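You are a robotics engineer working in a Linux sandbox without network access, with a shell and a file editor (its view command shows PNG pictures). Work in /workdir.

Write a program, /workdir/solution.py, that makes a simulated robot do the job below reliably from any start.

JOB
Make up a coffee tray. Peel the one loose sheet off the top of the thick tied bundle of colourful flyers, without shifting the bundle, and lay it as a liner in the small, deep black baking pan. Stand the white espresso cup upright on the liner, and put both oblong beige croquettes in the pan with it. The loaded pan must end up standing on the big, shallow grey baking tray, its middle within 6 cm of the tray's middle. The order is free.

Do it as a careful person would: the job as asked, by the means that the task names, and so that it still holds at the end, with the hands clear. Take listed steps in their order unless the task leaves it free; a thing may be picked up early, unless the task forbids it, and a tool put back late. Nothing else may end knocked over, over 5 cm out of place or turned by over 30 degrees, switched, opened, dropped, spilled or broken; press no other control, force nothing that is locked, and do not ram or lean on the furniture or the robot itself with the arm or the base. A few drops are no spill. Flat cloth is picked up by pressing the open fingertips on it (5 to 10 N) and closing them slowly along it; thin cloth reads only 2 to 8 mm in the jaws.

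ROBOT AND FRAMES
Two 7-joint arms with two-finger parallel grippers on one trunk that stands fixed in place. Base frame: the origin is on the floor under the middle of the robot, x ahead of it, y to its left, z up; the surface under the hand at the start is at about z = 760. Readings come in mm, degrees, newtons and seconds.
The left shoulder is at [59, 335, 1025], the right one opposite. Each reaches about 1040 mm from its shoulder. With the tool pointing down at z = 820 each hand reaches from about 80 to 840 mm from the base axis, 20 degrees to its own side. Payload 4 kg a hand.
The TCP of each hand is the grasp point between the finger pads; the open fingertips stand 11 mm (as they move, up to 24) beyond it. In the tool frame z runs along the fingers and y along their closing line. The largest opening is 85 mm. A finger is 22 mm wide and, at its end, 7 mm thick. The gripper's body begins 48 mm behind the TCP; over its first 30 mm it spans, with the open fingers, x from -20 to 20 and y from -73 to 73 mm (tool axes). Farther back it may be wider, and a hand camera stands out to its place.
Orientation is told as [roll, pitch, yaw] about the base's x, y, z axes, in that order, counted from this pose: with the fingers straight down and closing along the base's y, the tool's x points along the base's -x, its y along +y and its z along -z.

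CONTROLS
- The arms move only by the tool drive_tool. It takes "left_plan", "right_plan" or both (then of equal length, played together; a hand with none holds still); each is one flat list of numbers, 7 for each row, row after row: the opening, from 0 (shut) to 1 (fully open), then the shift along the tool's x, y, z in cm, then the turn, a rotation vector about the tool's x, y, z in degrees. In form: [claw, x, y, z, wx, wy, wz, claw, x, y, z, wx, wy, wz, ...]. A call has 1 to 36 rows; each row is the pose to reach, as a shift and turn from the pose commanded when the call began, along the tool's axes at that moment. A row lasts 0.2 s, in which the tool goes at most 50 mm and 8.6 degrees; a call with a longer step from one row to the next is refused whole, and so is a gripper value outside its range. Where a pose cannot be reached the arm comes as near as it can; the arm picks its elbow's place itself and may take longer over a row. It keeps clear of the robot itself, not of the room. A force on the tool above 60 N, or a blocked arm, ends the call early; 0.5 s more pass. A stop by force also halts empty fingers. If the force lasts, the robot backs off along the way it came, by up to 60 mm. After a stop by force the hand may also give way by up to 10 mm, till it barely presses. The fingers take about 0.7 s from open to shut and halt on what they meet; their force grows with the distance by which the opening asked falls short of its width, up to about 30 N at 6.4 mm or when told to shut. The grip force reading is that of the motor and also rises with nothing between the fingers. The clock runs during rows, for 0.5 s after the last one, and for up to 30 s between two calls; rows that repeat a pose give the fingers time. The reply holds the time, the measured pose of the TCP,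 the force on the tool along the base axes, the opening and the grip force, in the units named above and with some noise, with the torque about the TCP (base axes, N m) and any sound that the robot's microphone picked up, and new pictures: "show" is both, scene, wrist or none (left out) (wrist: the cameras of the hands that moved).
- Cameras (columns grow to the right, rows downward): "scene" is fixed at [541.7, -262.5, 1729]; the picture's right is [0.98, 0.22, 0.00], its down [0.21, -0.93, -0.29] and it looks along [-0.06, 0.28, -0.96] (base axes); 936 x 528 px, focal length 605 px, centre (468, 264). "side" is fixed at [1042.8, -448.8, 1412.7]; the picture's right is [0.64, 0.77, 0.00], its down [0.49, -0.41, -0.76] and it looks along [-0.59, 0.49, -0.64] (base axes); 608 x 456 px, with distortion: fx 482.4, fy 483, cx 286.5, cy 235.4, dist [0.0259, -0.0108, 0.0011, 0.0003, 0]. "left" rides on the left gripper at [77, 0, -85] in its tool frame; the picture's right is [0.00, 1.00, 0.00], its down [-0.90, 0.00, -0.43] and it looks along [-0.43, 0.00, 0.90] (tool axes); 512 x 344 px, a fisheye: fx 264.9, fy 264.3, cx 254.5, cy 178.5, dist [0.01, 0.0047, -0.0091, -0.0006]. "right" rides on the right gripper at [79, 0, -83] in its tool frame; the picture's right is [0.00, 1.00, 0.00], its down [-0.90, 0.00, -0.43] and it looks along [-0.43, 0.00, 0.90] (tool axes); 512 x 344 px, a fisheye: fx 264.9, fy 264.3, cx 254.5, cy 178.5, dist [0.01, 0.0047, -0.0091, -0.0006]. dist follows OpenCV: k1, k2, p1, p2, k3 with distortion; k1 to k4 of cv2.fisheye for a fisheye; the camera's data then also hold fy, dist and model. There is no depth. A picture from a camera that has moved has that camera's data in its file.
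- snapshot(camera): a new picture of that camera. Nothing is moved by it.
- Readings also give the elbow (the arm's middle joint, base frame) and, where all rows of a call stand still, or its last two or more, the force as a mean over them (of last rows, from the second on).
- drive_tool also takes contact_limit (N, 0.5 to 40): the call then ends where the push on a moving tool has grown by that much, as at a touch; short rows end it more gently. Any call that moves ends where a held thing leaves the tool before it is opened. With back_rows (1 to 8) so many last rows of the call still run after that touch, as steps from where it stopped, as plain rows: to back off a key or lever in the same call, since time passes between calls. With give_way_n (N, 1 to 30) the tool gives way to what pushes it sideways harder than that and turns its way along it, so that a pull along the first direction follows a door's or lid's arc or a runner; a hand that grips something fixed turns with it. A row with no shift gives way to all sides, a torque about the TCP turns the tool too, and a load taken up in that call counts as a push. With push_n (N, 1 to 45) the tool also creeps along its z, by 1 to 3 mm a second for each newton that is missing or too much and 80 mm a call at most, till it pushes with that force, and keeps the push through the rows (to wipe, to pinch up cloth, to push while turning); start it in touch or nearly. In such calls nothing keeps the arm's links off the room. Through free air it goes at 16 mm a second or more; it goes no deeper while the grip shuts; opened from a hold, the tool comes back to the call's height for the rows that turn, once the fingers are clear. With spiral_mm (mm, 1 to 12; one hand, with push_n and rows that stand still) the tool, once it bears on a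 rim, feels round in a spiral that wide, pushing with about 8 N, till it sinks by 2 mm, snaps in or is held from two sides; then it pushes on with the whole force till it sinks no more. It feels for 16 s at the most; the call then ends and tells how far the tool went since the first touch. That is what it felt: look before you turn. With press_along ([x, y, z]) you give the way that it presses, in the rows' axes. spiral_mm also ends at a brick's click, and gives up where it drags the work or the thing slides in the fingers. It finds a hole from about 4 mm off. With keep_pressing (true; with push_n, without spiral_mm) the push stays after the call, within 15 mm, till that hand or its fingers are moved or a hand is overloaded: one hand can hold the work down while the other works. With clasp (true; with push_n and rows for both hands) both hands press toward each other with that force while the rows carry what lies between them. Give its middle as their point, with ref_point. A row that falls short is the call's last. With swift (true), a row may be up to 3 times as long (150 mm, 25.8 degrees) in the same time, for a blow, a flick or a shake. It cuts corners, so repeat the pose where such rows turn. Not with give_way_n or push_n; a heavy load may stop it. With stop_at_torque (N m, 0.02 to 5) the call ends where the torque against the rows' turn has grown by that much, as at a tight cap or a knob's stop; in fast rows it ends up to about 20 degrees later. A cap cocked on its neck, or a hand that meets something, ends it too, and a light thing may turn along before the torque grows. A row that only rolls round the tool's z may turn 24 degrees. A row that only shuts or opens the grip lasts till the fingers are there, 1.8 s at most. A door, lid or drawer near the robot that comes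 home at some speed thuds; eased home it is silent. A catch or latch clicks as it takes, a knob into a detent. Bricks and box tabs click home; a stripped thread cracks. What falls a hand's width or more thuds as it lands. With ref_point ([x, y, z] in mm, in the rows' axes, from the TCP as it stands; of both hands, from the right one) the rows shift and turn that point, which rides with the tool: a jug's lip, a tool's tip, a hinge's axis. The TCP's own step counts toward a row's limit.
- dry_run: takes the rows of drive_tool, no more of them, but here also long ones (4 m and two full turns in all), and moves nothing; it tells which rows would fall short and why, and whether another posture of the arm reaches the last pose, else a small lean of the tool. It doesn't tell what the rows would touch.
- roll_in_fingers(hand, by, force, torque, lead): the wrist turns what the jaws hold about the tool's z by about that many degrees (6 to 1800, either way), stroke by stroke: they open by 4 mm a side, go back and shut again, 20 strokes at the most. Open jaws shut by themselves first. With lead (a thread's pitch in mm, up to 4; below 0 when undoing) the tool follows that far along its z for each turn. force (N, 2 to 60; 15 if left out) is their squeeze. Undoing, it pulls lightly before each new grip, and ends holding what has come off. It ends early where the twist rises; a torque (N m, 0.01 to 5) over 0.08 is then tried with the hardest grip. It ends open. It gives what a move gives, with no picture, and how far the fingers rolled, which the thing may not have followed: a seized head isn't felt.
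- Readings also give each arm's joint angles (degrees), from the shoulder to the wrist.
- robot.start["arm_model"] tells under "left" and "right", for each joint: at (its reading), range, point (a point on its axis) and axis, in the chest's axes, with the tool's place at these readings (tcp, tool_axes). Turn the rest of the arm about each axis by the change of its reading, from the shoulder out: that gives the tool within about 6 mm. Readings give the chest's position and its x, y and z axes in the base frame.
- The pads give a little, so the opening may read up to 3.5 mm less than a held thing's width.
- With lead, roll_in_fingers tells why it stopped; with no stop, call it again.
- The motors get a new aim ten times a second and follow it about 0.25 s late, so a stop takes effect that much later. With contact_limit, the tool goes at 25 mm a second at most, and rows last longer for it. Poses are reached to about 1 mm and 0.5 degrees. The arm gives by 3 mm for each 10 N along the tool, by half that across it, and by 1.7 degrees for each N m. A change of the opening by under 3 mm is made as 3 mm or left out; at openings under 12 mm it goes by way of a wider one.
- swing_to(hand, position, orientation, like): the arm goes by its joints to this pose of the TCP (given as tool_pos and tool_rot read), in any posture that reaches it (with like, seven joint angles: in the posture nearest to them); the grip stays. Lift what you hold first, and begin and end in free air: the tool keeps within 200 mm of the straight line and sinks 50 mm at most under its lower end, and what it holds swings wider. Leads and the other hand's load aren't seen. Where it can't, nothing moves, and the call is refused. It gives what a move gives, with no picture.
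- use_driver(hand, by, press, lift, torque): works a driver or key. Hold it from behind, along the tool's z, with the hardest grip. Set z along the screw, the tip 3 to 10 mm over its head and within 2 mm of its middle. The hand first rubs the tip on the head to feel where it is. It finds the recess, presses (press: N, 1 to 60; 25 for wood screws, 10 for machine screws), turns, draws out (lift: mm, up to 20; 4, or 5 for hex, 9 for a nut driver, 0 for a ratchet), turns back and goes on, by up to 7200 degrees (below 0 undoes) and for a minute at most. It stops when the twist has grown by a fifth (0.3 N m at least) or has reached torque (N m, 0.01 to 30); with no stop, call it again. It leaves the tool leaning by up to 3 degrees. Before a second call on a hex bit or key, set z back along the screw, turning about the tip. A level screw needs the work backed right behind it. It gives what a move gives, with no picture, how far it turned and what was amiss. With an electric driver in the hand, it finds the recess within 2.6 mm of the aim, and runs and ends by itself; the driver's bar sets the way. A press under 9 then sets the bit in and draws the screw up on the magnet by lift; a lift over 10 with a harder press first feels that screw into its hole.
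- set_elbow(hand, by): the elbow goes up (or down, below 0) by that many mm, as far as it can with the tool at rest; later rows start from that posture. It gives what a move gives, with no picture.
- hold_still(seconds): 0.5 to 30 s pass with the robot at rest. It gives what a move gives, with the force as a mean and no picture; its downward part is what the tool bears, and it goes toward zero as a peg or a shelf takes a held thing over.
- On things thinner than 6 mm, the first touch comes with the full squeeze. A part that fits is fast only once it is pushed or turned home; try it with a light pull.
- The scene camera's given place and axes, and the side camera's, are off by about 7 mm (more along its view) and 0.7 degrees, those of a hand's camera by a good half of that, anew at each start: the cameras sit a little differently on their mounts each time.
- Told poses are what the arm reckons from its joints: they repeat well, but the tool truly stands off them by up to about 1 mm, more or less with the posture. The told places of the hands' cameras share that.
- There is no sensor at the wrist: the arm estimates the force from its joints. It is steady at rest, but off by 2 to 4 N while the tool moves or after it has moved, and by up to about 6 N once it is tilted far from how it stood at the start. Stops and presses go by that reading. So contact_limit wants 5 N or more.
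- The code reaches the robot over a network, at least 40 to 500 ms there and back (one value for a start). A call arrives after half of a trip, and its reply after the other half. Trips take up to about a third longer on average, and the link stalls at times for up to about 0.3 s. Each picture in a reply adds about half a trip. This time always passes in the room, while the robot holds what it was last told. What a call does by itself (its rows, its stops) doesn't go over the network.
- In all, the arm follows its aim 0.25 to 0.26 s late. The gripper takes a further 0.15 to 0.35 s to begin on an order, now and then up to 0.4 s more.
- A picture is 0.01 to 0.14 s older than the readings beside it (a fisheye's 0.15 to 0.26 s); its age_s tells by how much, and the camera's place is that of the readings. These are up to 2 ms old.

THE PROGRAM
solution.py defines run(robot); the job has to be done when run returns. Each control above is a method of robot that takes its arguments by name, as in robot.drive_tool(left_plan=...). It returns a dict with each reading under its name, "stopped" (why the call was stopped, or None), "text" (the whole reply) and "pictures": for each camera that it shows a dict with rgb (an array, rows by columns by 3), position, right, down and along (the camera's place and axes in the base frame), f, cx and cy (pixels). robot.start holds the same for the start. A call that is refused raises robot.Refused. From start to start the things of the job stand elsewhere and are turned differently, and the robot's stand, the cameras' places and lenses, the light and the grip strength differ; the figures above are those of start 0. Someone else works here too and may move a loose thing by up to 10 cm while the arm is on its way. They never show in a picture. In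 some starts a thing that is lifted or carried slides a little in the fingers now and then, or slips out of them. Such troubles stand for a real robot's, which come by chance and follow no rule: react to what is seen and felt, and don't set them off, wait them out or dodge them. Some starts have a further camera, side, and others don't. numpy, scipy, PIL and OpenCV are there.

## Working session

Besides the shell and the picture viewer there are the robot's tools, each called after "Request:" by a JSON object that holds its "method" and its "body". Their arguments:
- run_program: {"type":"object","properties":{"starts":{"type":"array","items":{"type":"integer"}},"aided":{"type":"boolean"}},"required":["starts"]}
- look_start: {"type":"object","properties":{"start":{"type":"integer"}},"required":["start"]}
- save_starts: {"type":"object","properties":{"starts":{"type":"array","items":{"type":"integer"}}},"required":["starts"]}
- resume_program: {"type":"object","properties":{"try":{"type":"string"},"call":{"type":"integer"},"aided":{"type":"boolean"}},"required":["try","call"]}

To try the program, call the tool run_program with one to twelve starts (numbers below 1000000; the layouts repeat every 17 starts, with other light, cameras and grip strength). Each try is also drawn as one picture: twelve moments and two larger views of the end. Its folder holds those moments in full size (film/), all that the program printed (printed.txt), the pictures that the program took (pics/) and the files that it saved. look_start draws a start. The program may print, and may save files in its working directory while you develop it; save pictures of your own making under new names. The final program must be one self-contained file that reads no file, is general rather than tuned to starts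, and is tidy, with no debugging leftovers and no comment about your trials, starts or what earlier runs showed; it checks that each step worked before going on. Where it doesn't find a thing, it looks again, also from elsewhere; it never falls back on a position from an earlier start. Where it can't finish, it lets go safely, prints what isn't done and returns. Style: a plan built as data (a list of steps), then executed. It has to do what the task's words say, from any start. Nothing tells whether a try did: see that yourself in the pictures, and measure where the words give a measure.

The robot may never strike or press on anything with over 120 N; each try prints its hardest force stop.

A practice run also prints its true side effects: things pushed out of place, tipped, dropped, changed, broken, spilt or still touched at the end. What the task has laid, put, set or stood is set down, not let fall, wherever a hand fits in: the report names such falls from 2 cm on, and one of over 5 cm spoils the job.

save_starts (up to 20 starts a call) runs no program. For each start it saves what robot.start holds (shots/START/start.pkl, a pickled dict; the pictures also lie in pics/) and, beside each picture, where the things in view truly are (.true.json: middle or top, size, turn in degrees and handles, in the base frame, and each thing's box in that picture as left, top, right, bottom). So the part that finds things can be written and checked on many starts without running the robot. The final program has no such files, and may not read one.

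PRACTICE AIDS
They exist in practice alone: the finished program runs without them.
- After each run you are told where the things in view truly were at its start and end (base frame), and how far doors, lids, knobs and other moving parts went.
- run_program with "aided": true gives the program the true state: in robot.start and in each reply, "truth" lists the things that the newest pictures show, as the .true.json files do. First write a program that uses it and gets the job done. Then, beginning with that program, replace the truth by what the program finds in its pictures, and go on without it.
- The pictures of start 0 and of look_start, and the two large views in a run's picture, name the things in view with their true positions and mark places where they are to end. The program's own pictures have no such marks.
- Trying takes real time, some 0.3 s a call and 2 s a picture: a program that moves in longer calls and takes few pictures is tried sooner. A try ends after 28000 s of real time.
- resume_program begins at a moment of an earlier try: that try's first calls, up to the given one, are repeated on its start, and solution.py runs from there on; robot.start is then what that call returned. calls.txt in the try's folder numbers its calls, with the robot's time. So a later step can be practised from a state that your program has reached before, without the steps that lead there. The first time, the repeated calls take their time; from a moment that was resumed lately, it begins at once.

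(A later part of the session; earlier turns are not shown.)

```bash
cd /workdir; cat src/20_find.py
```

```text
# ---------------------------------------------------------------- finding things by their edges

class Edge(NamedTuple):
    """Points on a thing at which a tint rises toward the inside, or runs along as a line."""
    points: np.ndarray
    normals: np.ndarray
    height: float
    tint: str
    contrast: float
    blur: float = 1.2
    is_line: bool = False
    slopes: tuple = (-np.inf, np.inf)   # it shows only to a camera this far outside it, per mm of height

    def shows_at(self, slope):
        return (slope > self.slopes[0]) & (slope <= self.slopes[1])


class Shape(NamedTuple):
    edges: list
    symmetry: float
    pitch: float        # of the first, coarse search
    least_score: float
    plainness: Callable = lambda views, thing: 1.0


def grid_lines(xs, ys):
    """Points and normals on the lines x = xs and y = ys, midway between their crossings."""
    across = list(product(xs, np.convolve(ys, (0.5, 0.5), "valid")))
    along = list(product(np.convolve(xs, (0.5, 0.5), "valid"), ys))
    return np.array(across + along), np.array([(1.0, 0.0)] * len(across) + [(0.0, 1.0)] * len(along))


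def oval(length, width, count):
    circle = unit(np.arange(count) * 360 / count)
    return circle * [length / 2, width / 2], unit(heading(circle / [length, width]))


def basin(size, spacing):
    """Dark walls: the rim of the far ones, the foot of the near ones, and the lighter floor between."""
    points, normals = outline(size, spacing)
    return [Edge(points - 2.4 * normals, normals, size.height, "light", -0.4, 2, slopes=(-np.inf, 0.05)),
            Edge(points[::2] - 2 * normals[::2], normals[::2], 5, "light", -0.4, 2.5, slopes=(0.05, np.inf)),
            Edge(points[::2] - 4.5 * normals[::2], normals[::2], 9, "light", 0.15, 2.5, slopes=(-np.inf, -0.15))]


def plain_beige(views, thing):
    """How evenly an oval is beige while its surroundings are not, unlike any pattern or round thing."""
    inner = np.vstack([oval(52, 17, 16)[0], oval(28, 5, 8)[0]])
    outer = np.vstack([oval(80, 42, 24)[0], oval(96, 58, 16)[0]])
    total = weight = 0.0
    for view in views:
        inside, outside = (view.sample(view.tints["beige"], at_height(thing.world(points), thing.z + 12))
                           for points in (inner, outer))
        if min(np.isfinite(inside).mean(), np.isfinite(outside).mean()) > 0.4:
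            trust = view.trust(np.array([*thing.xy, thing.z]))
            total += trust * max(np.nanmean(inside) - 1.5 * np.nanmean(outside), 0)
            weight += trust
    return total / max(weight, 0.1)


TOP_FLYER = Size(272, 190, 0, 0)
HEADER_POINTS, HEADER_NORMALS = outline(Size(18.5, 102, 0, 0), 9)
HANDLE_POINTS = np.array([(x, 0.0) for x in range(34, 58, 4)])

TRAY_SHAPE = Shape(basin(TRAY, 20), 180, 4, 0.3)
PAN_SHAPE = Shape(basin(PAN, 12), 180, 4, 0.3)
BUNDLE_SHAPE = Shape([Edge(*outline(TOP_FLYER, 14), BUNDLE.height, "white", 0.3, 1.5)], 180, 4, 0.3)
SHEET_SHAPE = Shape([Edge(HEADER_POINTS + [85.7, 0], HEADER_NORMALS, 0.5, "green", 0.3),
                     Edge(*grid_lines((71.5, 30, -12, -53.5, -95), (-51, -17.3, 17.3, 51)),
                          0.5, "green", 0.1, is_line=True)], 360, 2.5, 0.3)
CUP_SHAPE = Shape([Edge(*oval(49, 49, 24), CUP.height - 1, "white", 0.25, 1.7, is_line=True),
                   Edge(*oval(44, 44, 12), CUP.height - 1, "white", -0.25),
                   Edge(HANDLE_POINTS, unit(np.full(len(HANDLE_POINTS), 90)), CUP.height - 7,
                        "white", 0.25, 4.5, is_line=True)], 360, 2.5, 0.3)
CROQUETTE_SHAPE = Shape([Edge(*oval(63, 26, 28), 12, "beige", 0.4)], 180, 2.5, 0.3, plain_beige)


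def edge_maps(views, edge, plane, pitch):
    """For normals in 24 directions: how clearly the pictures show such an edge at each place."""
    normals = np.float32(unit(np.arange(0, 360, 15)))
    blur = max(0.8, edge.blur / pitch)
    total = weight = 0.0
    for view in views:
        tint = cv2.GaussianBlur(view.sample(view.tints[edge.tint], plane), (0, 0), blur)
        rise = np.array(np.gradient(tint * (-2.5 * blur / edge.contrast)))
        if edge.is_line:
            bend = np.array([np.gradient(part) for part in rise]) * (1.5 * blur)
            evidence = np.tensordot(normals[:, :, None] * normals[:, None], bend, 2)
        else:
            evidence = np.tensordot(normals, rise, 1)
        rays = np.float32(view.position - plane)
        slope = np.tensordot(normals, rays[..., :2] / rays[..., 2:], (1, 2))
        trust = np.float32(view.trust(plane)) * np.isfinite(evidence[0])
        total += trust * edge.shows_at(slope) * np.tanh(np.nan_to_num(evidence))
        weight += trust
    return total / np.maximum(weight, 0.5)


def search(views, shape, window, z, count):
    """The places in a window at which a shape fits best, roughly."""
    margin = int(max(norm(edge.points).max() for edge in shape.edges) / shape.pitch) + 2
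    plane = grid(window[0] - margin * shape.pitch, window[1] + margin * shape.pitch, shape.pitch)
    rows, columns = np.array(plane.shape[:2]) - 2 * margin
    yaws = np.linspace(0, shape.symmetry, int(np.radians(shape.symmetry) * margin / 1.8), endpoint=False)
    scores = np.zeros((len(yaws), rows, columns), np.float32)
    for edge in shape.edges:
        maps = edge_maps(views, edge, at_height(plane, z + edge.height), shape.pitch)
        for score, yaw in zip(scores, yaws):
            cells = np.round(turned(edge.points, yaw) / shape.pitch).astype(int) + margin
            for (i, j), way in zip(cells, np.round((heading(edge.normals) + yaw) / 15).astype(int)):
                score += maps[way % 24, i:i + rows, j:j + columns]
    best = scores.max(0)
    peaks = np.argwhere((best == ndimage.maximum_filter(best, 7)) & (best > 0))
    peaks = peaks[np.argsort(-best[tuple(peaks.T)])[:count]]
    return [Thing(plane[i + margin, j + margin], yaws[scores[:, i, j].argmax()], z) for i, j in peaks]


def trace(view, edge, thing, reach):
    """For an edge's points in sight: how they move with the thing's x, y, z and yaw, how far the
    picture is trusted, how well it shows the edge just there, and where and how well it does best."""
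    points = at_height(thing.world(edge.points), thing.z + edge.height)
    normals = at_height(turned(edge.normals, thing.yaw), 0.0)
    rays = view.position - points
    slope = (rays * normals).sum(1) / rays[:, 2]
    effect = np.column_stack([normals[:, :2], -slope, np.radians((turned(edge.points, 90) * edge.normals).sum(1))])
    blur = max(edge.blur, norm(rays).mean() / 260)
    span = round(2 * (reach + 2 * blur))
    offsets = np.arange(-span, span + 1) / 2
    profiles = view.sample(view.tints[edge.tint], points[:, None] + offsets[:, None] * normals[:, None])
    seen = np.isfinite(profiles).all(1) & edge.shows_at(slope)
    order = 2 if edge.is_line else 1
    response = ndimage.gaussian_filter1d(profiles[seen] - profiles[seen, span, None], 2 * blur, order=order, mode="nearest")
    response *= -2.5 * (2 * blur) ** order / edge.contrast
    likely = np.maximum(response, 0) * np.maximum(1 - (offsets / (reach + blur)) ** 2, 0)
    peak = (likely / (likely.max(1, keepdims=True) + 1e-9)) ** 10 + 1e-9
    return (effect[seen], view.trust(points[seen]), np.tanh(response[:, span]),
            peak @ offsets / peak.sum(1), np.tanh(likely.max(1)))


def refine(views, shape, thing):
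    """Settle a shape on the edges nearby, and score it by how much of it shows."""
    floor = thing.z
    for reach in (5, 3, 2, 2):
        traces = [trace(view, edge, thing, reach) for view in views for edge in shape.edges]
        effect, trust, evidence, offsets, strength = map(np.concatenate, zip(*traces))
        stiffness, change = np.diag([0.1, 0.1, 0.5, 0.01]), np.zeros(4)
        for _ in range(5):
            weight = trust * strength ** 2 / (1 + (3 * (effect @ change - offsets) / reach) ** 2)
            change = np.linalg.solve(effect.T * weight @ effect + stiffness,
                                     effect.T @ (weight * offsets) + stiffness[2] * (floor - thing.z))
        thing = Thing(thing.xy + change[:2], thing.yaw + change[3], thing.z + change[2])
    enough = 0.4 * sum(len(edge.points) for edge in shape.edges)
    refine.dz = thing.z - floor
    return replace(thing, z=floor, score=trust @ evidence / max(trust.sum(), enough) * shape.plainness(views, thing))


def around(xy, reach):
    return xy - reach, xy + reach


def find(views, shape, window=WORKSPACE, z=TABLE, count=5):
    """The things of this shape that the pictures show in a window, the clearest first."""
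    found = []
    candidates = [refine(views, shape, thing) for thing in search(views, shape, window, z, count)]
    for thing in sorted(candidates, key=lambda t: -t.score):
        if thing.score >= shape.least_score and all(norm(thing.xy - other.xy) > 18 for other in found):
            found.append(thing)
    return found


def follow(views, shape, thing):
    """A thing that was seen before: where it was, unless it shows more clearly somewhere near."""
    stayed = refine(views, shape, thing)
    for rival in find(views, shape, around(thing.xy, 125), thing.z):
        if stayed.score < shape.least_score or rival.score > stayed.score + 0.18:
            return rival
    return stayed if stayed.score >= shape.least_score else None
```

```bash
cd /workdir; cat src/30_arm.py; cat src/40_plan.py
```

```text
# ---------------------------------------------------------------- arms

class Arm:
    def __init__(self, robot, name, readings):
        self.robot, self.name, self.readings = robot, name, readings
        self.side = 1 if name == "left" else -1
        model = robot.start["arm_model"][name]
        self.shoulder = np.add(robot.start["chest position"], model["point"][1])
        self.opening = FULL_OPENING
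        self.yaw = 0.0
        self.camera_error = np.zeros(6)
        self.rest = np.array([400, 470 * self.side, 1050, 230 * self.side, 0, 0], float)

    @property
    def pose(self):
        spin = Rotation.from_euler("xyz", self.readings[self.name + "_tool_rot"], degrees=True)
        fingers = spin.apply([0, 0, -1])
        lean = np.degrees(np.arctan2(norm(fingers[:2]), -fingers[2])) * unit(heading(fingers))
        level = Rotation.from_rotvec([-lean[1], lean[0], 0], degrees=True) * spin
        yaw = self.yaw + wrap(heading(level.apply([1, 0, 0])) - self.yaw)
        return np.array([*self.readings[self.name + "_tool_pos"], yaw, *lean])

    @property
    def width(self):
        return self.readings[self.name + "_grip_width"]

    @property
    def squeeze(self):
        return self.readings[self.name + "_gripper_force"]

    @property
    def holds(self):
        return self.squeeze > 1.2 and self.width > self.opening + 0.6

    def middle_yaw(self, xy):
        """The yaw at which the last joint stands in the middle of its range."""
        return heading(xy - self.shoulder[:2]) + 180 * self.side

    def unwrapped(self, yaw, xy):
        middle = self.middle_yaw(xy)
        return middle + wrap(yaw - middle)

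    def wrist(self, poses):
        return poses[..., :3] - WRIST_TO_TCP * axes(poses)[..., 2] - self.shoulder

    def posture(self, poses, swivel=0):
        """Joint angles with the elbow straight up; the wrist's also for an elbow swivelled aside."""
        wrist = self.wrist(poses)
        span = norm(wrist)
        elbow = np.arccos(np.clip((span ** 2 - UPPER_ARM ** 2 - FOREARM ** 2)
                                  / (2 * UPPER_ARM * FOREARM), -1, 1))
        upper = (np.arctan2(norm(wrist[..., :2]), wrist[..., 2])
                 - np.arctan2(FOREARM * np.sin(elbow), UPPER_ARM + FOREARM * np.cos(elbow)))
        swing = np.radians(heading(wrist))
        forearm = (Rotation.from_rotvec(swivel * wrist / span[..., None], degrees=True)
                   * Rotation.from_euler("ZY", np.stack([swing, upper + elbow], -1)))
        rest = forearm.inv().as_matrix() @ axes(poses) * [-1, -1, 1]
        joints = [-self.side * swing, upper, 0 * swing, elbow,
                  self.side * np.arctan2(rest[..., 1, 2], rest[..., 0, 2]),
                  np.arccos(np.clip(rest[..., 2, 2], -1, 1)),
                  self.side * np.arctan2(rest[..., 2, 1], -rest[..., 2, 0])]
        return np.degrees(np.stack(joints, -1))

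    def reaches(self, poses):
        span = norm(self.wrist(poses))
        twist = np.abs(poses[..., 3] - self.middle_yaw(poses[..., :2]))
        wrist_free = False
        for swivel in (0, -25, 25, -50, 50):
            joints = self.posture(poses, swivel)
            wrist_free |= (joints[..., 5] < 104) & (np.abs(joints[..., 6]) < 150)
        return (span < REACH) & (span > 300) & (twist < 145) & wrist_free

    def play(self, poses, openings, **options):
        here = self.pose
        tool = axes(here)
        shifts = (poses[:, :3] - here[:3]) @ tool / 10
        turns = Rotation.from_matrix(tool.T @ axes(poses)).as_rotvec(degrees=True)
        plan = np.column_stack([np.clip(openings / FULL_OPENING, 0, 1), shifts, turns]).round(5)
        reply = self.robot.drive_tool(**{self.name + "_plan": plan.ravel().tolist()},
                                      show="none", **options)
        self.readings.update(reply)
        self.opening, self.yaw = openings[-1], (here[3] + poses[-1, 3]) / 2
        self.yaw = self.pose[3]
        return reply["stopped"]

    def _follow(self, waypoints, opening, speed, **options):
        """Go smoothly through the waypoints; tell why the arm stopped early, if it did."""
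        corners = [self.pose, *waypoints]
        fine = np.concatenate([np.linspace(a, b, 30) for a, b in zip(corners, corners[1:])])
        spins = Rotation.from_matrix(axes(fine))
        rows = np.maximum(norm(np.diff(fine[:, :3], axis=0)) / (0.2 * speed),
                          np.degrees((spins[:-1].inv() * spins[1:]).magnitude()) / min(7.5, speed / 22))
        rows = np.concatenate([[0], np.cumsum(rows + 1e-9)])
        count = int(np.ceil(rows[-1])) + 2
        pace = np.minimum(3, np.minimum(np.arange(count) + 1, count - np.arange(count)))
        share = np.cumsum(pace) / pace.sum()
        poses = np.column_stack([np.interp(share * rows[-1], rows, column) for column in fine.T])
        openings = self.opening + share * (0 if opening is None else opening - self.opening)
        for part in np.array_split(np.arange(count), -(-count // 36)):
            stopped = self.play(poses[part], openings[part], **options)
            if stopped:
                return stopped
            miss = self.pose - poses[part[-1]]
            if norm(miss[:3]) > 8 or norm(miss[3:]) > 4:
                return "the pose is out of reach"
        return None

    def go(self, *waypoints, opening=None, speed=200, **options):
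        stopped = self._follow(waypoints, opening, speed, **options)
        if stopped:
            raise Setback(f"{self.name} arm: {stopped}")

    def feel_to(self, pose, force=6, speed=20):
        """Creep toward a pose; tell whether something was touched on the way."""
        stopped = self._follow([pose], None, speed, contact_limit=force)
        if stopped and "force" not in stopped:
            raise Setback(f"{self.name} arm: {stopped}")
        return bool(stopped)

    def grip(self, *openings, **options):
        """Move only the fingers, through these openings."""
        return self.play(np.tile(self.pose, (len(openings), 1)), np.array(openings, float), **options)

    def swing(self, pose):
        """Go by the joints, into the posture that the planning counts on."""
        spin = Rotation.from_matrix(axes(pose) @ DOWN).as_euler("xyz", degrees=True)
        self.readings.update(self.robot.swing_to(
            hand=self.name, position=pose[:3].tolist(), orientation=spin.tolist(),
            like=self.posture(pose).tolist()))
        self.yaw = pose[3]

    def rise(self):
        """Go up to the travelling height, drawing the hand in where the reach is short."""
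        pose = self.pose
        if pose[2] < TRAVEL_HEIGHT - 5:
            self.go(self.aloft(pose))

    def aloft(self, pose):
        pose = raised(pose, max(0, TRAVEL_HEIGHT - pose[2]))
        excess = max(0, norm(self.wrist(pose)) - REACH)
        pose[:2] -= 1.2 * excess * unit(heading(pose[:2] - self.shoulder[:2]))
        return pose

    def travel(self, pose, opening=None):
        """Bring the empty hand to a pose, passing above everything on the table."""
        if np.abs(self.pose - pose).max() < 3 and opening in (None, self.opening):
            return
        near = norm(self.pose[:2] - pose[:2]) < 40 and norm(self.pose[3:] - pose[3:]) < 20
        if not near:
            self.rise()
            if self._follow([self.aloft(pose)], opening, 200):
                self.swing(self.aloft(pose))
        if norm(self.pose[:3] - pose[:3]) > 3 or opening not in (None, self.opening):
            self.go(pose, opening=opening)

    def look(self):
        self.grip(self.opening)
        picture = self.robot.snapshot(camera=self.name)["pictures"][self.name]
        return View(picture, self)

    def look_from(self, camera, yaw, lean=(0, 0)):
        self.travel(pose_with(camera, CAMERA_ON_TOOL, yaw, lean), FULL_OPENING)
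        return self.look()

    def look_down_on(self, xy, height, turn=0.0):
        """A picture from as nearly above a spot as the reach allows."""
        outward = heading(xy - self.shoulder[:2])
        for back, lean in product(range(20, 400, 20), (25, 35, 45)):
            camera = [*(xy - back * unit(outward)), TABLE + height]
            view = (outward + 180 * self.side + turn, lean * unit(outward + turn / 2))
            if self.reaches(pose_with(camera, CAMERA_ON_TOOL, *view)):
                return self.look_from(camera, *view)
        raise Setback(f"the {self.name} camera cannot get above {xy.round()}")


# ---------------------------------------------------------------- choosing grasps

class Obstacles:
    """Upright blocks, and a map of other things whose height is not known."""
    CLUTTER_HEIGHTS = (30.0, 75.0)

    def __init__(self, clutter):
        self.blocks, self.clutter = [], clutter

    def add(self, thing, size, hollow=False):
        self.blocks.append((thing, size, hollow))

    def add_handle(self, cup):
        size = Size(HANDLE_REACH - CUP.corner, 12, CUP.height, 3)
        self.add(replace(cup, xy=cup.world([HANDLE_REACH - size.length / 2, 0])), size)

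    def clearance(self, points):
        """The least distance of each set of points from the blocks."""
        least = np.full(points.shape[:-2], 100.0)
        for thing, size, hollow in self.blocks:
            aside = thing.outside(points[..., :2], size)
            if hollow:
                aside = np.abs(aside + METAL / 2) - METAL / 2
            least = np.minimum(least, self._distance(aside, points[..., 2] - thing.z - size.height))
        return least

    def clutter_clearance(self, points, height):
        return self._distance(self.clutter(points[..., :2]), points[..., 2] - TABLE - height)

    def cost(self, points):
        low, high = (self.clutter_clearance(points, height) for height in self.CLUTTER_HEIGHTS)
        return crowding(self.clearance(points)) + 0.5 * crowding(low) + 0.6 * np.maximum(8 - high, 0)

    @staticmethod
    def _distance(aside, above):
        apart = np.hypot(np.maximum(aside, 0), np.maximum(above, 0))
        return (apart + np.minimum(np.maximum(aside, above), 0)).min(-1)


def crowding(clearance):
    return 1.0 * np.maximum(14 - clearance, 0) + 12.0 * np.maximum(4 - clearance, 0)


def gripper_points(opening):
    """Points on the fingers, their links, the gripper's body and the camera, in the tool's frame."""
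    half, tip = opening / 2, finger_length(opening)
    profile = [(11, half, 0), (11, half + 8, 0), (11, half + 8, 10), (11, half + 8, 20),
               (11, half + 8, 30), (13, half + 16, 38), (13, half + 29, 45), (13, half + 32, 52),
               (19, half + 5, 42), (19, half + 12, 48), (14, half / 2 + 49, 70), (14, 68, 92),
               (38, 20, 90), (38, 38, 120), (46, 46, 170)]
    points = [(x * sx, y * sy, tip - back) for x, y, back in profile for sx in (-1, 0, 1) for sy in (-1, 1)]
    points += product((60, 82, 104), (-24, 0, 24), (-66, -105))
    points += product((-75, -55), (-30, 30), (-85, -125))
    return np.array(points, float)


class Grasp(NamedTuple):
    arm: Arm
    pose: np.ndarray
    opening: float
    held_yaw: float     # the thing's heading once the fingers have closed on it
    cost: float


class Spots(NamedTuple):
    """Where a thing may be set down: rows of middles, headings and costs, on one floor."""
    xy: np.ndarray
    yaw: np.ndarray
    cost: np.ndarray
    z: float


class Transfer(NamedTuple):
    grasp: Grasp
    start: Thing
    goal: Thing
    turn: float

    def path(self, lift):
        share = np.linspace(0, 1, 13)
        middles = self.start.xy + share[:, None] * (self.goal.xy - self.start.xy)
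        return raised(carried(self.grasp.pose, self.start.xy, middles, share * self.turn), lift)

    @property
    def release(self):
        return self.path(self.goal.z - self.start.z)[-1]

    def starting_at(self, thing, symmetry):
        """The same transfer, for a thing that lies a little differently."""
        turn = wrap(thing.yaw - self.start.yaw, symmetry)
        grasp = self.grasp._replace(pose=carried(self.grasp.pose, self.start.xy, thing.xy, turn),
                                    held_yaw=self.grasp.held_yaw + turn)
        return Transfer(grasp, replace(thing, yaw=self.start.yaw + turn), self.goal, self.turn - turn)


def both_ways(arm, xy, yaw):
    return [arm.unwrapped(yaw + flip, xy) for flip in (0, 180)]


def pan_grasps(arm, pan):
    """One finger inside a wall and one outside, at the wall's middle."""
    for wall, pitch in product((0, 90, 180, 270), (0, -10, 10, -20, 20)):
        lever = PAN[wall // 90 % 2] / 2 - METAL / 2
        xy = pan.xy + lever * unit(pan.yaw + wall)
        for yaw in both_ways(arm, xy, pan.yaw + wall + 90):
            pose = tips_at(xy, pan.z + 14 + abs(pitch) / 10, yaw, pitch * unit(yaw))
            pose[:2] += 13 * np.tan(np.radians(pitch)) * unit(yaw)
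            yield Grasp(arm, pose, 32, pan.yaw, abs(pitch) * 0.7 + lever / 3)


def cup_grasps(arm, cup):
    """Across the body, beside the handle, leaning only about the closing line."""
    for skew, pitch in product(range(-45, 46, 15), range(-32, 33, 4)):
        for yaw in both_ways(arm, cup.xy, cup.yaw + skew):
            on_tool = [0, 0, finger_length(CUP.width) - 14]
            pose = pose_with([*cup.xy, cup.z + 30], on_tool, yaw, pitch * unit(yaw))
            yield Grasp(arm, pose, CUP.width + 20, cup.yaw, abs(pitch) * 0.5 + abs(skew) * 0.06)


def croquette_grasps(arm, croquette):
    """Across the middle, with the fingertips as low as the surface allows."""
    middle = CROQUETTE.height / 2
    for skew, pitch, roll in product((0, -15, 15), range(-40, 41, 5), (0, -6, 6, -12, 12)):
        opening = CROQUETTE.width + 13 + abs(skew) * 0.4
        sideways = np.clip(0.2 * pitch, -6, 6)
        droop = ((11 - abs(sideways)) * np.sin(np.radians(abs(pitch)))
                 + (opening / 2 + 8) * np.sin(np.radians(abs(roll))))
        depth = (middle - 2.5 - droop) / np.cos(np.radians(np.hypot(pitch, roll)))
        if depth < 3.5:
            continue
        cost = abs(pitch) * 0.3 + abs(roll) * 0.8 + abs(skew) * 0.5 + 1.5 * max(0, 7 - depth)
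        for yaw in both_ways(arm, croquette.xy, croquette.yaw + skew):
            on_tool = [sideways, 0, finger_length(CROQUETTE.width) - depth]
            pose = pose_with([*croquette.xy, croquette.z + middle], on_tool, yaw, turned([pitch, roll], yaw))
            yield Grasp(arm, pose, opening, croquette.yaw + skew, cost)


def spots_in_pan(pan, wishes, footprint, obstacles, yaws):
    """Spots near the wished ones, dearer where the thing's footprint comes close to something."""
    offsets = np.array(list(product(range(-60, 61, 10), range(-50, 51, 10))), float)
    astray = norm(offsets[:, None] - np.array(wishes)).min(1)
    xy = np.repeat(pan.world(offsets), len(yaws), 0)
    yaw = np.tile(pan.yaw + yaws, len(offsets))
    points = at_height(xy[:, None] + turned(footprint, yaw[:, None]), pan.z + 15)
    room = np.minimum(obstacles.clearance(points), -METAL - pan.outside(points[..., :2], PAN).max(1))
    cost = np.repeat(0.4 * astray, len(yaws)) + crowding(room)
    best = np.concatenate([rows[np.argsort(cost[rows])[:8]] for rows in np.arange(len(xy)).reshape(-1, len(yaws)).T])
    return Spots(xy[best], yaw[best], cost[best], pan.z + METAL)


def best_transfer(thing, grasps, spots, obstacles, release_opening):
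    """The cheapest pair of a grasp and a spot between which the arm can carry the thing level."""
    ranked = []
    for grasp in grasps:
        if grasp.arm.reaches(np.array([grasp.pose, raised(grasp.pose, HOVER)])).all():
            cost = (grasp.cost + obstacles.cost(placed(gripper_points(grasp.opening), grasp.pose))
                    + 0.02 * norm(thing.xy - grasp.arm.shoulder[:2]))
            ranked.append(grasp._replace(cost=cost))
    fingers = gripper_points(release_opening)
    best, lowest = None, np.inf
    for grasp in sorted(ranked, key=lambda g: g.cost):
        if grasp.cost + spots.cost.min() >= lowest:
            break
        arm = grasp.arm
        turns = arm.unwrapped(grasp.pose[3] + spots.yaw - grasp.held_yaw, spots.xy) - grasp.pose[3]
        poses = raised(carried(grasp.pose, thing.xy, spots.xy, turns), spots.z - thing.z)
        usable = np.flatnonzero(arm.reaches(poses) & arm.reaches(raised(poses, HOVER)))
        if not len(usable):
            continue
        costs = (grasp.cost + spots.cost[usable] + 0.04 * np.abs(turns[usable])
                 + crowding(obstacles.clearance(placed(fingers, poses[usable]))))
        for k, cost in sorted(zip(usable, costs), key=lambda pair: pair[1])[:8]:
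            transfer = Transfer(grasp, thing, Thing(spots.xy[k], spots.yaw[k], spots.z), turns[k])
            if cost < lowest and arm.reaches(transfer.path(HOVER)).all():
                best, lowest = transfer, cost
    if best is None:
        raise Setback("no grasp is within reach")
    return best


def carrying_height(transfer, footprint, obstacles):
    """The least lift at which hand and load pass well above everything on their way."""
    grasp, start = transfer.grasp, transfer.start
    load = at_height(start.xy + turned(footprint, grasp.held_yaw), start.z)
    points = np.vstack([(load - grasp.pose[:3]) @ axes(grasp.pose), gripper_points(grasp.opening)])
    for lift in np.arange(35, HOVER, 5):
        swept = placed(points, transfer.path(lift)).reshape(-1, 3)
        if obstacles.clearance(swept) > 22 and obstacles.clutter_clearance(swept, obstacles.CLUTTER_HEIGHTS[1]) > 8:
            return lift
    return HOVER


def filled(size, spacing):
    """Points that cover a thing's footprint."""
    edge = outline(size, spacing)[0]
    return np.vstack([edge * scale for scale in np.arange(1, 0, -2 * spacing / size.width)])


PAN_FOOTPRINT = filled(PAN, 14)
CROQUETTE_FOOTPRINT = filled(CROQUETTE, 8)
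CUP_FOOTPRINT = np.vstack([filled(CUP, 9), list(product(np.linspace(30, HANDLE_REACH, 5), (-5, 5)))])



# ---------------------------------------------------------------- handling the sheet

# A stage is where the fingertips are along a track, their height above it, and their lean.
REACHING_UNDER = [(-25, 60, 62), (-18, -6, 62), (BITE, -6, 62)]
CLOSING = [(BITE, height, 62) for height in np.linspace(-5, 1, 6)]
PEELING = [(BITE + 15, 55, 50), (BITE + 70, 215, 45)]
# The free end is drawn in over the far rim, so that its edge never stubs against the floor.
TRAILING = [(85, 262, 45), (85, 190, 45), (40, 178, 45), (0, 154, 45), (-35, 120, 45),
            (-55, 95, 45), (-85, 95, 45), (-78, 50, 40), (-68, 33, 35)]
LEAVING = [(-108, 93, 35)]
SHEET_OPENING = 36.0


class Track(NamedTuple):
    """An upright plane in which the fingers move, lean and close."""
    xy: np.ndarray
    z: float
    way: float
    yaw: float

    def poses(self, stages):
        way = unit(self.way)
        return np.array([tips_at(self.xy + along * way, self.z + height, self.yaw, lean * way)
                         for along, height, lean in stages])


class Lining(NamedTuple):
    arm: Arm
    slide: float        # how far the sheet has still to be slid over the edge
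    take: Track         # from the end of the sheet, once it has been slid
    lay: Track          # from the middle of the pan


def best_lining(arms, sheet, bundle, pan, obstacles):
    """The hand, the end of the sheet and the way into the pan that leave the most room."""
    slides = np.arange(-80.0, BUNDLE.length)
    options = []
    for arm, inward, along, flip in product(arms, (sheet.yaw, sheet.yaw + 180),
                                            (pan.yaw, pan.yaw + 180), (90, -90)):
        ends = sheet.xy - (SHEET.length / 2 + slides[:, None]) * unit(inward)
        k = np.argmax(bundle.outside(ends, BUNDLE) >= OVERHANG)
        take = Track(ends[k], TABLE + BUNDLE.height, inward, arm.unwrapped(inward + flip, ends[k]))
        lay = Track(pan.xy, pan.z + METAL, along, take.yaw + wrap(along - inward))
        hand = placed(gripper_points(SHEET_OPENING), take.poses(REACHING_UNDER))
        poses = np.vstack([take.poses(REACHING_UNDER + PEELING), lay.poses(TRAILING + LEAVING)])
        if arm.reaches(poses).all() and obstacles.clearance(hand).min() > 0:
            cost = obstacles.cost(hand).max() + 0.2 * abs(slides[k]) + 0.05 * norm(take.xy - arm.shoulder[:2])
            options.append((cost, Lining(arm, slides[k], take, lay)))
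    if not options:
        raise Setback("neither end of the sheet is within reach")
    return min(options, key=lambda option: option[0])[1]
```

```bash
cd /workdir; cat src/50_job.py; cat dev/build.sh dev/tail.py dev/truthfind.py
```

```text
# ---------------------------------------------------------------- the job

class Kind(NamedTuple):
    name: str
    size: Size
    symmetry: float
    find: Callable
    grasps: Callable
    footprint: np.ndarray
    closing: float
    held_widths: tuple
    release_opening: float


PANS = Kind("pan", PAN, 180, find_pans, pan_grasps, PAN_FOOTPRINT, 0, (1, 9), 22)
CUPS = Kind("cup", CUP, 360, find_cups, cup_grasps, CUP_FOOTPRINT, 0, (44, 57), 67)
# Closing 3 to 4 mm under its width squeezes a croquette with 10 to 15 N; shut jaws crush it.
CROQUETTES = Kind("croquette", CROQUETTE, 180, find_croquettes, croquette_grasps, CROQUETTE_FOOTPRINT,
                  20, (20, 31), 37)

# Camera x, y, z, yaw and lean for the left hand; the right hand mirrors them.
SURVEY = [(570, 200, 1180, 180, 25), (600, 60, 1130, 90, 0), (600, 400, 1130, 270, 0)]


class Job:
    def __init__(self, robot):
        readings = dict(robot.start)
        self.arms = [Arm(robot, name, readings) for name in ("left", "right")]
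        self.tray = self.pan = self.bundle = self.sheet = self.cup = self.clutter = None
        self.croquettes = []

    # ------------------------------------------------------------ looking

    def make_way_for(self, arm):
        for other in self.arms:
            if other is not arm:
                other.travel(other.rest)

    def take_stand(self):
        for arm in self.arms:
            arm.swing(arm.rest)

    def survey(self):
        views = []
        for arm in self.arms:
            self.make_way_for(arm)
            views += [arm.look_from([x, y * arm.side, z], yaw * arm.side, (lean, 0))
                      for x, y, z, yaw, lean in SURVEY]
        self.tray = find_trays(views)[0]
        self.pan = find_pans(views)[0]
        self.bundle = find_bundles(views)[0]
        self.sheet = find_sheets(views)[0]
        self.cup = find_cups(views)[0]
        self.croquettes = find_croquettes(views)
        self.clutter = find_clutter(views)

    def inspect(self, arm):
        self.make_way_for(arm)
        views = [arm.look_down_on(self.pan.xy, 300, turn) for turn in (-35, 35)]
        self.tray = (find_trays(views) or [self.tray])[0]
        self.pan = (find_pans(views) or [self.pan])[0]
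        self.sheet = (find_sheets(views) or [self.sheet])[0]
        self.cup = (find_cups(views) or [self.cup])[0]
        seen = [c for c in find_croquettes(views) if self.in_pan(c)]
        self.croquettes = seen + [c for c in self.croquettes if not self.in_pan(c)][:2 - len(seen)]

    def in_pan(self, thing):
        return self.pan.outside(thing.xy, PAN) < 0

    def obstacles(self, but=None):
        obstacles = Obstacles(self.clutter)
        for thing, size in [(self.tray, TRAY), (self.pan, PAN), (self.bundle, BUNDLE), (self.cup, CUP),
                            *((croquette, CROQUETTE) for croquette in self.croquettes)]:
            if thing is not but:
                obstacles.add(thing, size, hollow=size in (TRAY, PAN))
        if self.cup is not but:
            obstacles.add_handle(self.cup)
        return obstacles

    # ------------------------------------------------------------ pick and place

    def approach(self, kind, thing, spots, obstacles):
        """Come down to just above a thing, looking on the way and following it if it has moved."""
        for _ in range(5):
            grasps = [grasp for arm in self.arms for grasp in kind.grasps(arm, thing)]
            transfer = best_transfer(thing, grasps, spots, obstacles, kind.release_opening)
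            arm = transfer.grasp.arm
            self.make_way_for(arm)
            for height, opening in ((HOVER, FULL_OPENING), (kind.size.height, transfer.grasp.opening)):
                arm.travel(raised(transfer.grasp.pose, height), opening)
                seen = kind.find([arm.look()], thing)
                if not seen:
                    raise Setback(f"the {kind.name} is not where it was")
                moved = (norm(seen[0].xy - thing.xy) > 14
                         or abs(wrap(seen[0].yaw - thing.yaw, kind.symmetry)) > 20)
                thing = seen[0]
                if moved:
                    break
                transfer = transfer.starting_at(thing, kind.symmetry)
            else:
                return transfer
        raise Setback(f"the {kind.name} does not stay in place")

    @staticmethod
    def confirm_hold(arm, kind):
        least, most = kind.held_widths
        if not (arm.holds and least <= arm.width <= most):
            raise Setback(f"the fingers read {arm.width} mm, which is no hold on the {kind.name}")

    def move(self, kind, thing, spots):
        obstacles = self.obstacles(but=thing)
        transfer = self.approach(kind, thing, spots(obstacles), obstacles)
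        grasp, arm = transfer.grasp, transfer.grasp.arm
        arm.travel(raised(grasp.pose, kind.size.height))
        if arm.feel_to(grasp.pose, force=9):
            raise Setback(f"the fingers met something on their way down to the {kind.name}")
        arm.grip(kind.closing, kind.closing)
        self.confirm_hold(arm, kind)
        arm.go(*transfer.path(carrying_height(transfer, kind.footprint, obstacles)), speed=130)
        self.confirm_hold(arm, kind)
        arm.look()
        arm.go(raised(transfer.release, 18), speed=80)
        arm.feel_to(raised(transfer.release, -10))
        arm.grip(kind.release_opening, kind.release_opening)
        arm.go(raised(transfer.release, HOVER), speed=120)
        return arm, transfer.goal

    def let_go(self):
        """Set down whatever is still held, and take the hands up."""
        for arm in self.arms:
            if arm.holds:
                arm.feel_to(raised(arm.pose, TABLE - arm.pose[2]))
            if arm.opening < FULL_OPENING:
                arm.grip(min(arm.width + 16, FULL_OPENING))
            arm.rise()

    # ------------------------------------------------------------ steps

    def spots_on_tray(self, _obstacles):
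        """The pan's long side points away from the robot, as the liner is trailed in that way."""
        yaw = self.tray.yaw + np.arange(0, 360, 90)
        room = (np.array(TRAY[:2] * 2) - PAN.length) / 2 - 22
        xy = self.tray.xy - np.minimum(room, 20)[:, None] * unit(wrap(yaw, 180))
        return Spots(xy, yaw, 2 * np.abs(wrap(yaw - 10, 180)), TABLE + METAL)

    def put_pan_on_tray(self):
        arm, self.pan = self.move(PANS, self.pan, self.spots_on_tray)
        self.inspect(arm)

    def pan_is_on_tray(self):
        return norm(self.pan.xy - self.tray.xy) < 48

    def lining(self):
        return best_lining(self.arms, self.sheet, self.bundle, self.pan, self.obstacles())

    @staticmethod
    def drag(arm, track, start, end):
        """Press the shut fingertips on the sheet and slide it along the track."""
        above, below, goal = track.poses([(start, 9, 0), (start, -9, 0), (end, 0, 0)])
        arm.travel(raised(above, 30), 0)
        arm.go(above)
        if not arm.feel_to(below, force=5):
            raise Setback("the fingers did not touch the sheet")
        arm.grip(0, 0, push_n=5)
        arm.go(raised(goal, arm.pose[2] - goal[2]), speed=20, push_n=5)
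        arm.go(raised(arm.pose, 40))

    def slide_sheet_over_edge(self):
        for _ in range(5):
            arm, slide, take, _ = self.lining()
            self.make_way_for(arm)
            arm.travel(take.poses([(max(slide, 0) + 60, 150, 0)])[0], FULL_OPENING)
            views = [arm.look()]
            self.sheet, self.bundle = find_sheets(views, self.sheet)[0], find_bundles(views, self.bundle)[0]
            lining = self.lining()
            if abs(lining.slide) < 6:
                return lining
            end = OVERHANG + 12 + max(0, -lining.slide)
            self.make_way_for(lining.arm)
            self.drag(lining.arm, lining.take, end + lining.slide, end)
        raise Setback("the sheet does not slide over the edge")

    def lay_liner(self):
        arm, _, take, lay = self.slide_sheet_over_edge()
        above, beside, under = take.poses(REACHING_UNDER)
        arm.travel(above, SHEET_OPENING)
        arm.go(beside, speed=100)
        arm.go(under, speed=50)
        arm.play(take.poses(CLOSING), np.linspace(30, 0, len(CLOSING)))
        arm.grip(0, 0)
        if not arm.holds:
            raise Setback("the fingers missed the sheet")
        arm.go(*take.poses(PEELING), speed=100)
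        arm.go(lay.poses(TRAILING)[0], speed=150)
        arm.look()
        if not arm.holds:
            raise Setback("the sheet has slipped out")
        arm.go(*lay.poses(TRAILING), speed=60)
        arm.look()
        arm.grip(16, 16)
        arm.go(*lay.poses(LEAVING), speed=60)
        self.inspect(arm)

    def liner_is_in_pan(self):
        return self.in_pan(self.sheet)

    def stand_cup(self):
        pan = replace(self.pan, yaw=wrap(self.pan.yaw, 180))
        arm, self.cup = self.move(CUPS, self.cup, lambda obstacles: spots_in_pan(
            pan, [(40, 0)], CUP_FOOTPRINT, obstacles, np.arange(0, 360, 15)))
        self.inspect(arm)

    def cup_is_on_liner(self):
        return self.in_pan(self.cup)

    def put_croquette(self):
        pan = replace(self.pan, yaw=wrap(self.pan.yaw, 180))
        croquette = next(c for c in self.croquettes if not self.in_pan(c))
        arm, placed_at = self.move(CROQUETTES, croquette, lambda obstacles: spots_in_pan(
            pan, [(-35, 35), (-35, -35)], CROQUETTE_FOOTPRINT, obstacles, np.arange(0, 360, 15)))
        self.croquettes = [placed_at if c is croquette else c for c in self.croquettes]
        self.inspect(arm)

    def one_croquette_is_in_pan(self):
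        return sum(map(self.in_pan, self.croquettes)) >= 1

    def both_croquettes_are_in_pan(self):
        return sum(map(self.in_pan, self.croquettes)) >= 2


class Step(NamedTuple):
    aim: str
    act: Callable
    is_done: Callable


PLAN = [
    Step("put the pan on the tray", Job.put_pan_on_tray, Job.pan_is_on_tray),
    Step("lay the loose sheet in the pan", Job.lay_liner, Job.liner_is_in_pan),
    Step("stand the cup on the liner", Job.stand_cup, Job.cup_is_on_liner),
    Step("put the first croquette in the pan", Job.put_croquette, Job.one_croquette_is_in_pan),
    Step("put the second croquette in the pan", Job.put_croquette, Job.both_croquettes_are_in_pan),
]


def run(robot):
    job = Job(robot)
    job.take_stand()
    job.survey()
    for step in PLAN:
        for _ in range(3):
            if step.is_done(job):
                break
            try:
                step.act(job)
            except Setback as setback:
                print(f"{step.aim}: {setback}")
                job.let_go()
                job.survey()
    job.make_way_for(None)
    for step in PLAN:
        if not step.is_done(job):
            print("not done:", step.aim)
#!/bin/bash
# build.sh truth|dev|final
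cd /workdir
case $1 in
 truth) cat src/00_head.py src/10_camera.py dev/truthfind.py src/30_arm.py src/40_plan.py src/50_job.py dev/tail.py > solution.py;;
 dev) cat src/*.py dev/tail.py > solution.py;;
 final) cat src/*.py > solution.py;;
esac
python3 -m py_compile solution.py && wc -l solution.py


# DEV: logging and recording
import pickle as _pickle, sys as _sys, traceback as _tb, time as _time
_LOG = open('log.txt', 'w')
def _log(*a): print(*a, file=_LOG, flush=True)
_OWN = ('baking tray', 'baking pan', 'tied bundle of flyers', 'coupon flyer', 'espresso cup', 'croquette')
def _where():
    names = [f.name for f in _tb.extract_stack() if not f.name.startswith(('_', '<')) and f.filename == _where.__code__.co_filename]
    return '/'.join(n for n in names if n not in ('run', 'call'))
class _Spy:
    def __init__(s, robot):
        s.r = robot; s.start = robot.start; s.Refused = robot.Refused; s.n = 0; s.rec = []; s.last = robot.start; s.known = []
    def __getattr__(s, name):
        def call(**kw):
            try:
                rep = getattr(s.r, name)(**kw)
            except s.r.Refused as e:
                _log('REFUSED', name, e); raise
            s.n += 1
            if name == 'snapshot':
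                h = kw['camera']; p = rep['pictures'][h]; p['truth'] = rep.get('truth')
                meta = {k: v for k, v in p.items() if k != 'rgb'}
                meta.update(n=s.n, hand=h, where=_where(), **{k: s.last.get(h + '_' + k) for k in ('tool_pos', 'tool_rot', 'grip_width')})
                s.rec.append(meta); _pickle.dump((s.start['left_tool_pos'], s.rec), open('rec.pkl', 'wb'))
                new = []
                for t in p['truth'] or []:
                    key = (t['name'], t['centre'], t.get('yaw'), t.get('tilt'))
                    if t['name'] in _OWN and key not in s.known:
                        s.known.append(key); new.append(key + ((t['own_corners'], t['lies_open']) if 'own_corners' in t else ()))
                _log(s.n, 'PIC', h, _where(), *new)
            elif name != 'dry_run':
                s.last = rep
                h = kw.get('hand') or ('left' if 'left_plan' in kw else 'right')
                r = lambda k: rep[h + '_' + k]
                extra = [l for l in rep['text'].split('\n') if l and not l.startswith(('left_', 'right_', 'chest', 'time', 'right j', 'left j', 'stopped'))]
                _log(s.n, rep['time'], h[0].upper(), _where(), np.round(r('tool_pos')).astype(int).tolist(), np.round(r('tool_rot')).astype(int).tolist(),
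                     'F', r('ft_force'), 'w', r('grip_width'), r('gripper_force'), 'j', np.round(r('joint angles')).astype(int).tolist(), (rep['stopped'] or '')[:100], extra or '')
            return rep
        return call
_run = run
def run(robot):
    try:
        _run(_Spy(robot))
    except Exception:
        _log(_tb.format_exc()); print(_tb.format_exc()[-600:])
    _log('cpu', _time.process_time())


# DEV: truth-based finders
def _seen(views, name):
    out = []
    for v in views[::-1]:
        for t in v.picture.get('truth') or []:
            if t['name'] == name and not any(norm(np.subtract(t['centre'], o['centre'])) < 15 for o in out):
                out.append(t)
    return out
def _sorted(things, near):
    return things if near is None else sorted(things, key=lambda t: norm(t.xy - near.xy))
def _xy(t): return np.array(t['centre'][:2])
def find_trays(views, near=None): return [Thing(_xy(t), t['yaw']) for t in _seen(views, 'baking tray')]
def find_pans(views, near=None): return [Thing(_xy(t), t['yaw'] + 90, t['centre'][2] - 20) for t in _seen(views, 'baking pan')]
def find_bundles(views, near=None): return [Thing(_xy(t), t['yaw']) for t in _seen(views, 'tied bundle of flyers')]
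def find_sheets(views, near=None):
    return [Thing(np.mean(t['own_corners'], 0)[:2], heading(np.subtract(t['own_corners'][3], t['own_corners'][0])), t['centre'][2]) for t in _seen(views, 'coupon flyer')]
def find_cups(views, near=None): return [Thing(_xy(t) - 19 * unit(t['yaw']), t['yaw'], t['centre'][2] - 25) for t in _seen(views, 'espresso cup')]
def find_croquettes(views, near=None):
    return _sorted([Thing(_xy(t), t['yaw'], max(TABLE, t['centre'][2] - 13)) for t in _seen(views, 'croquette')], near)
def find_clutter(views):
    own = ('baking tray', 'baking pan', 'tied bundle of flyers', 'coupon flyer', 'espresso cup', 'croquette')
    blocks = {}
    for v in views:
        for t in v.picture.get('truth') or []:
            if t['name'] not in own and 'size' in t and t['size'][2] > 20:
                blocks[t['name'], tuple(t['centre'])] = (Thing(_xy(t), t['yaw']), Size(*t['size'], 1))
    return lambda xy: np.min([t.outside(xy, s) for t, s in blocks.values()] + [np.full(xy.shape[:-1], 200.)], 0)
```

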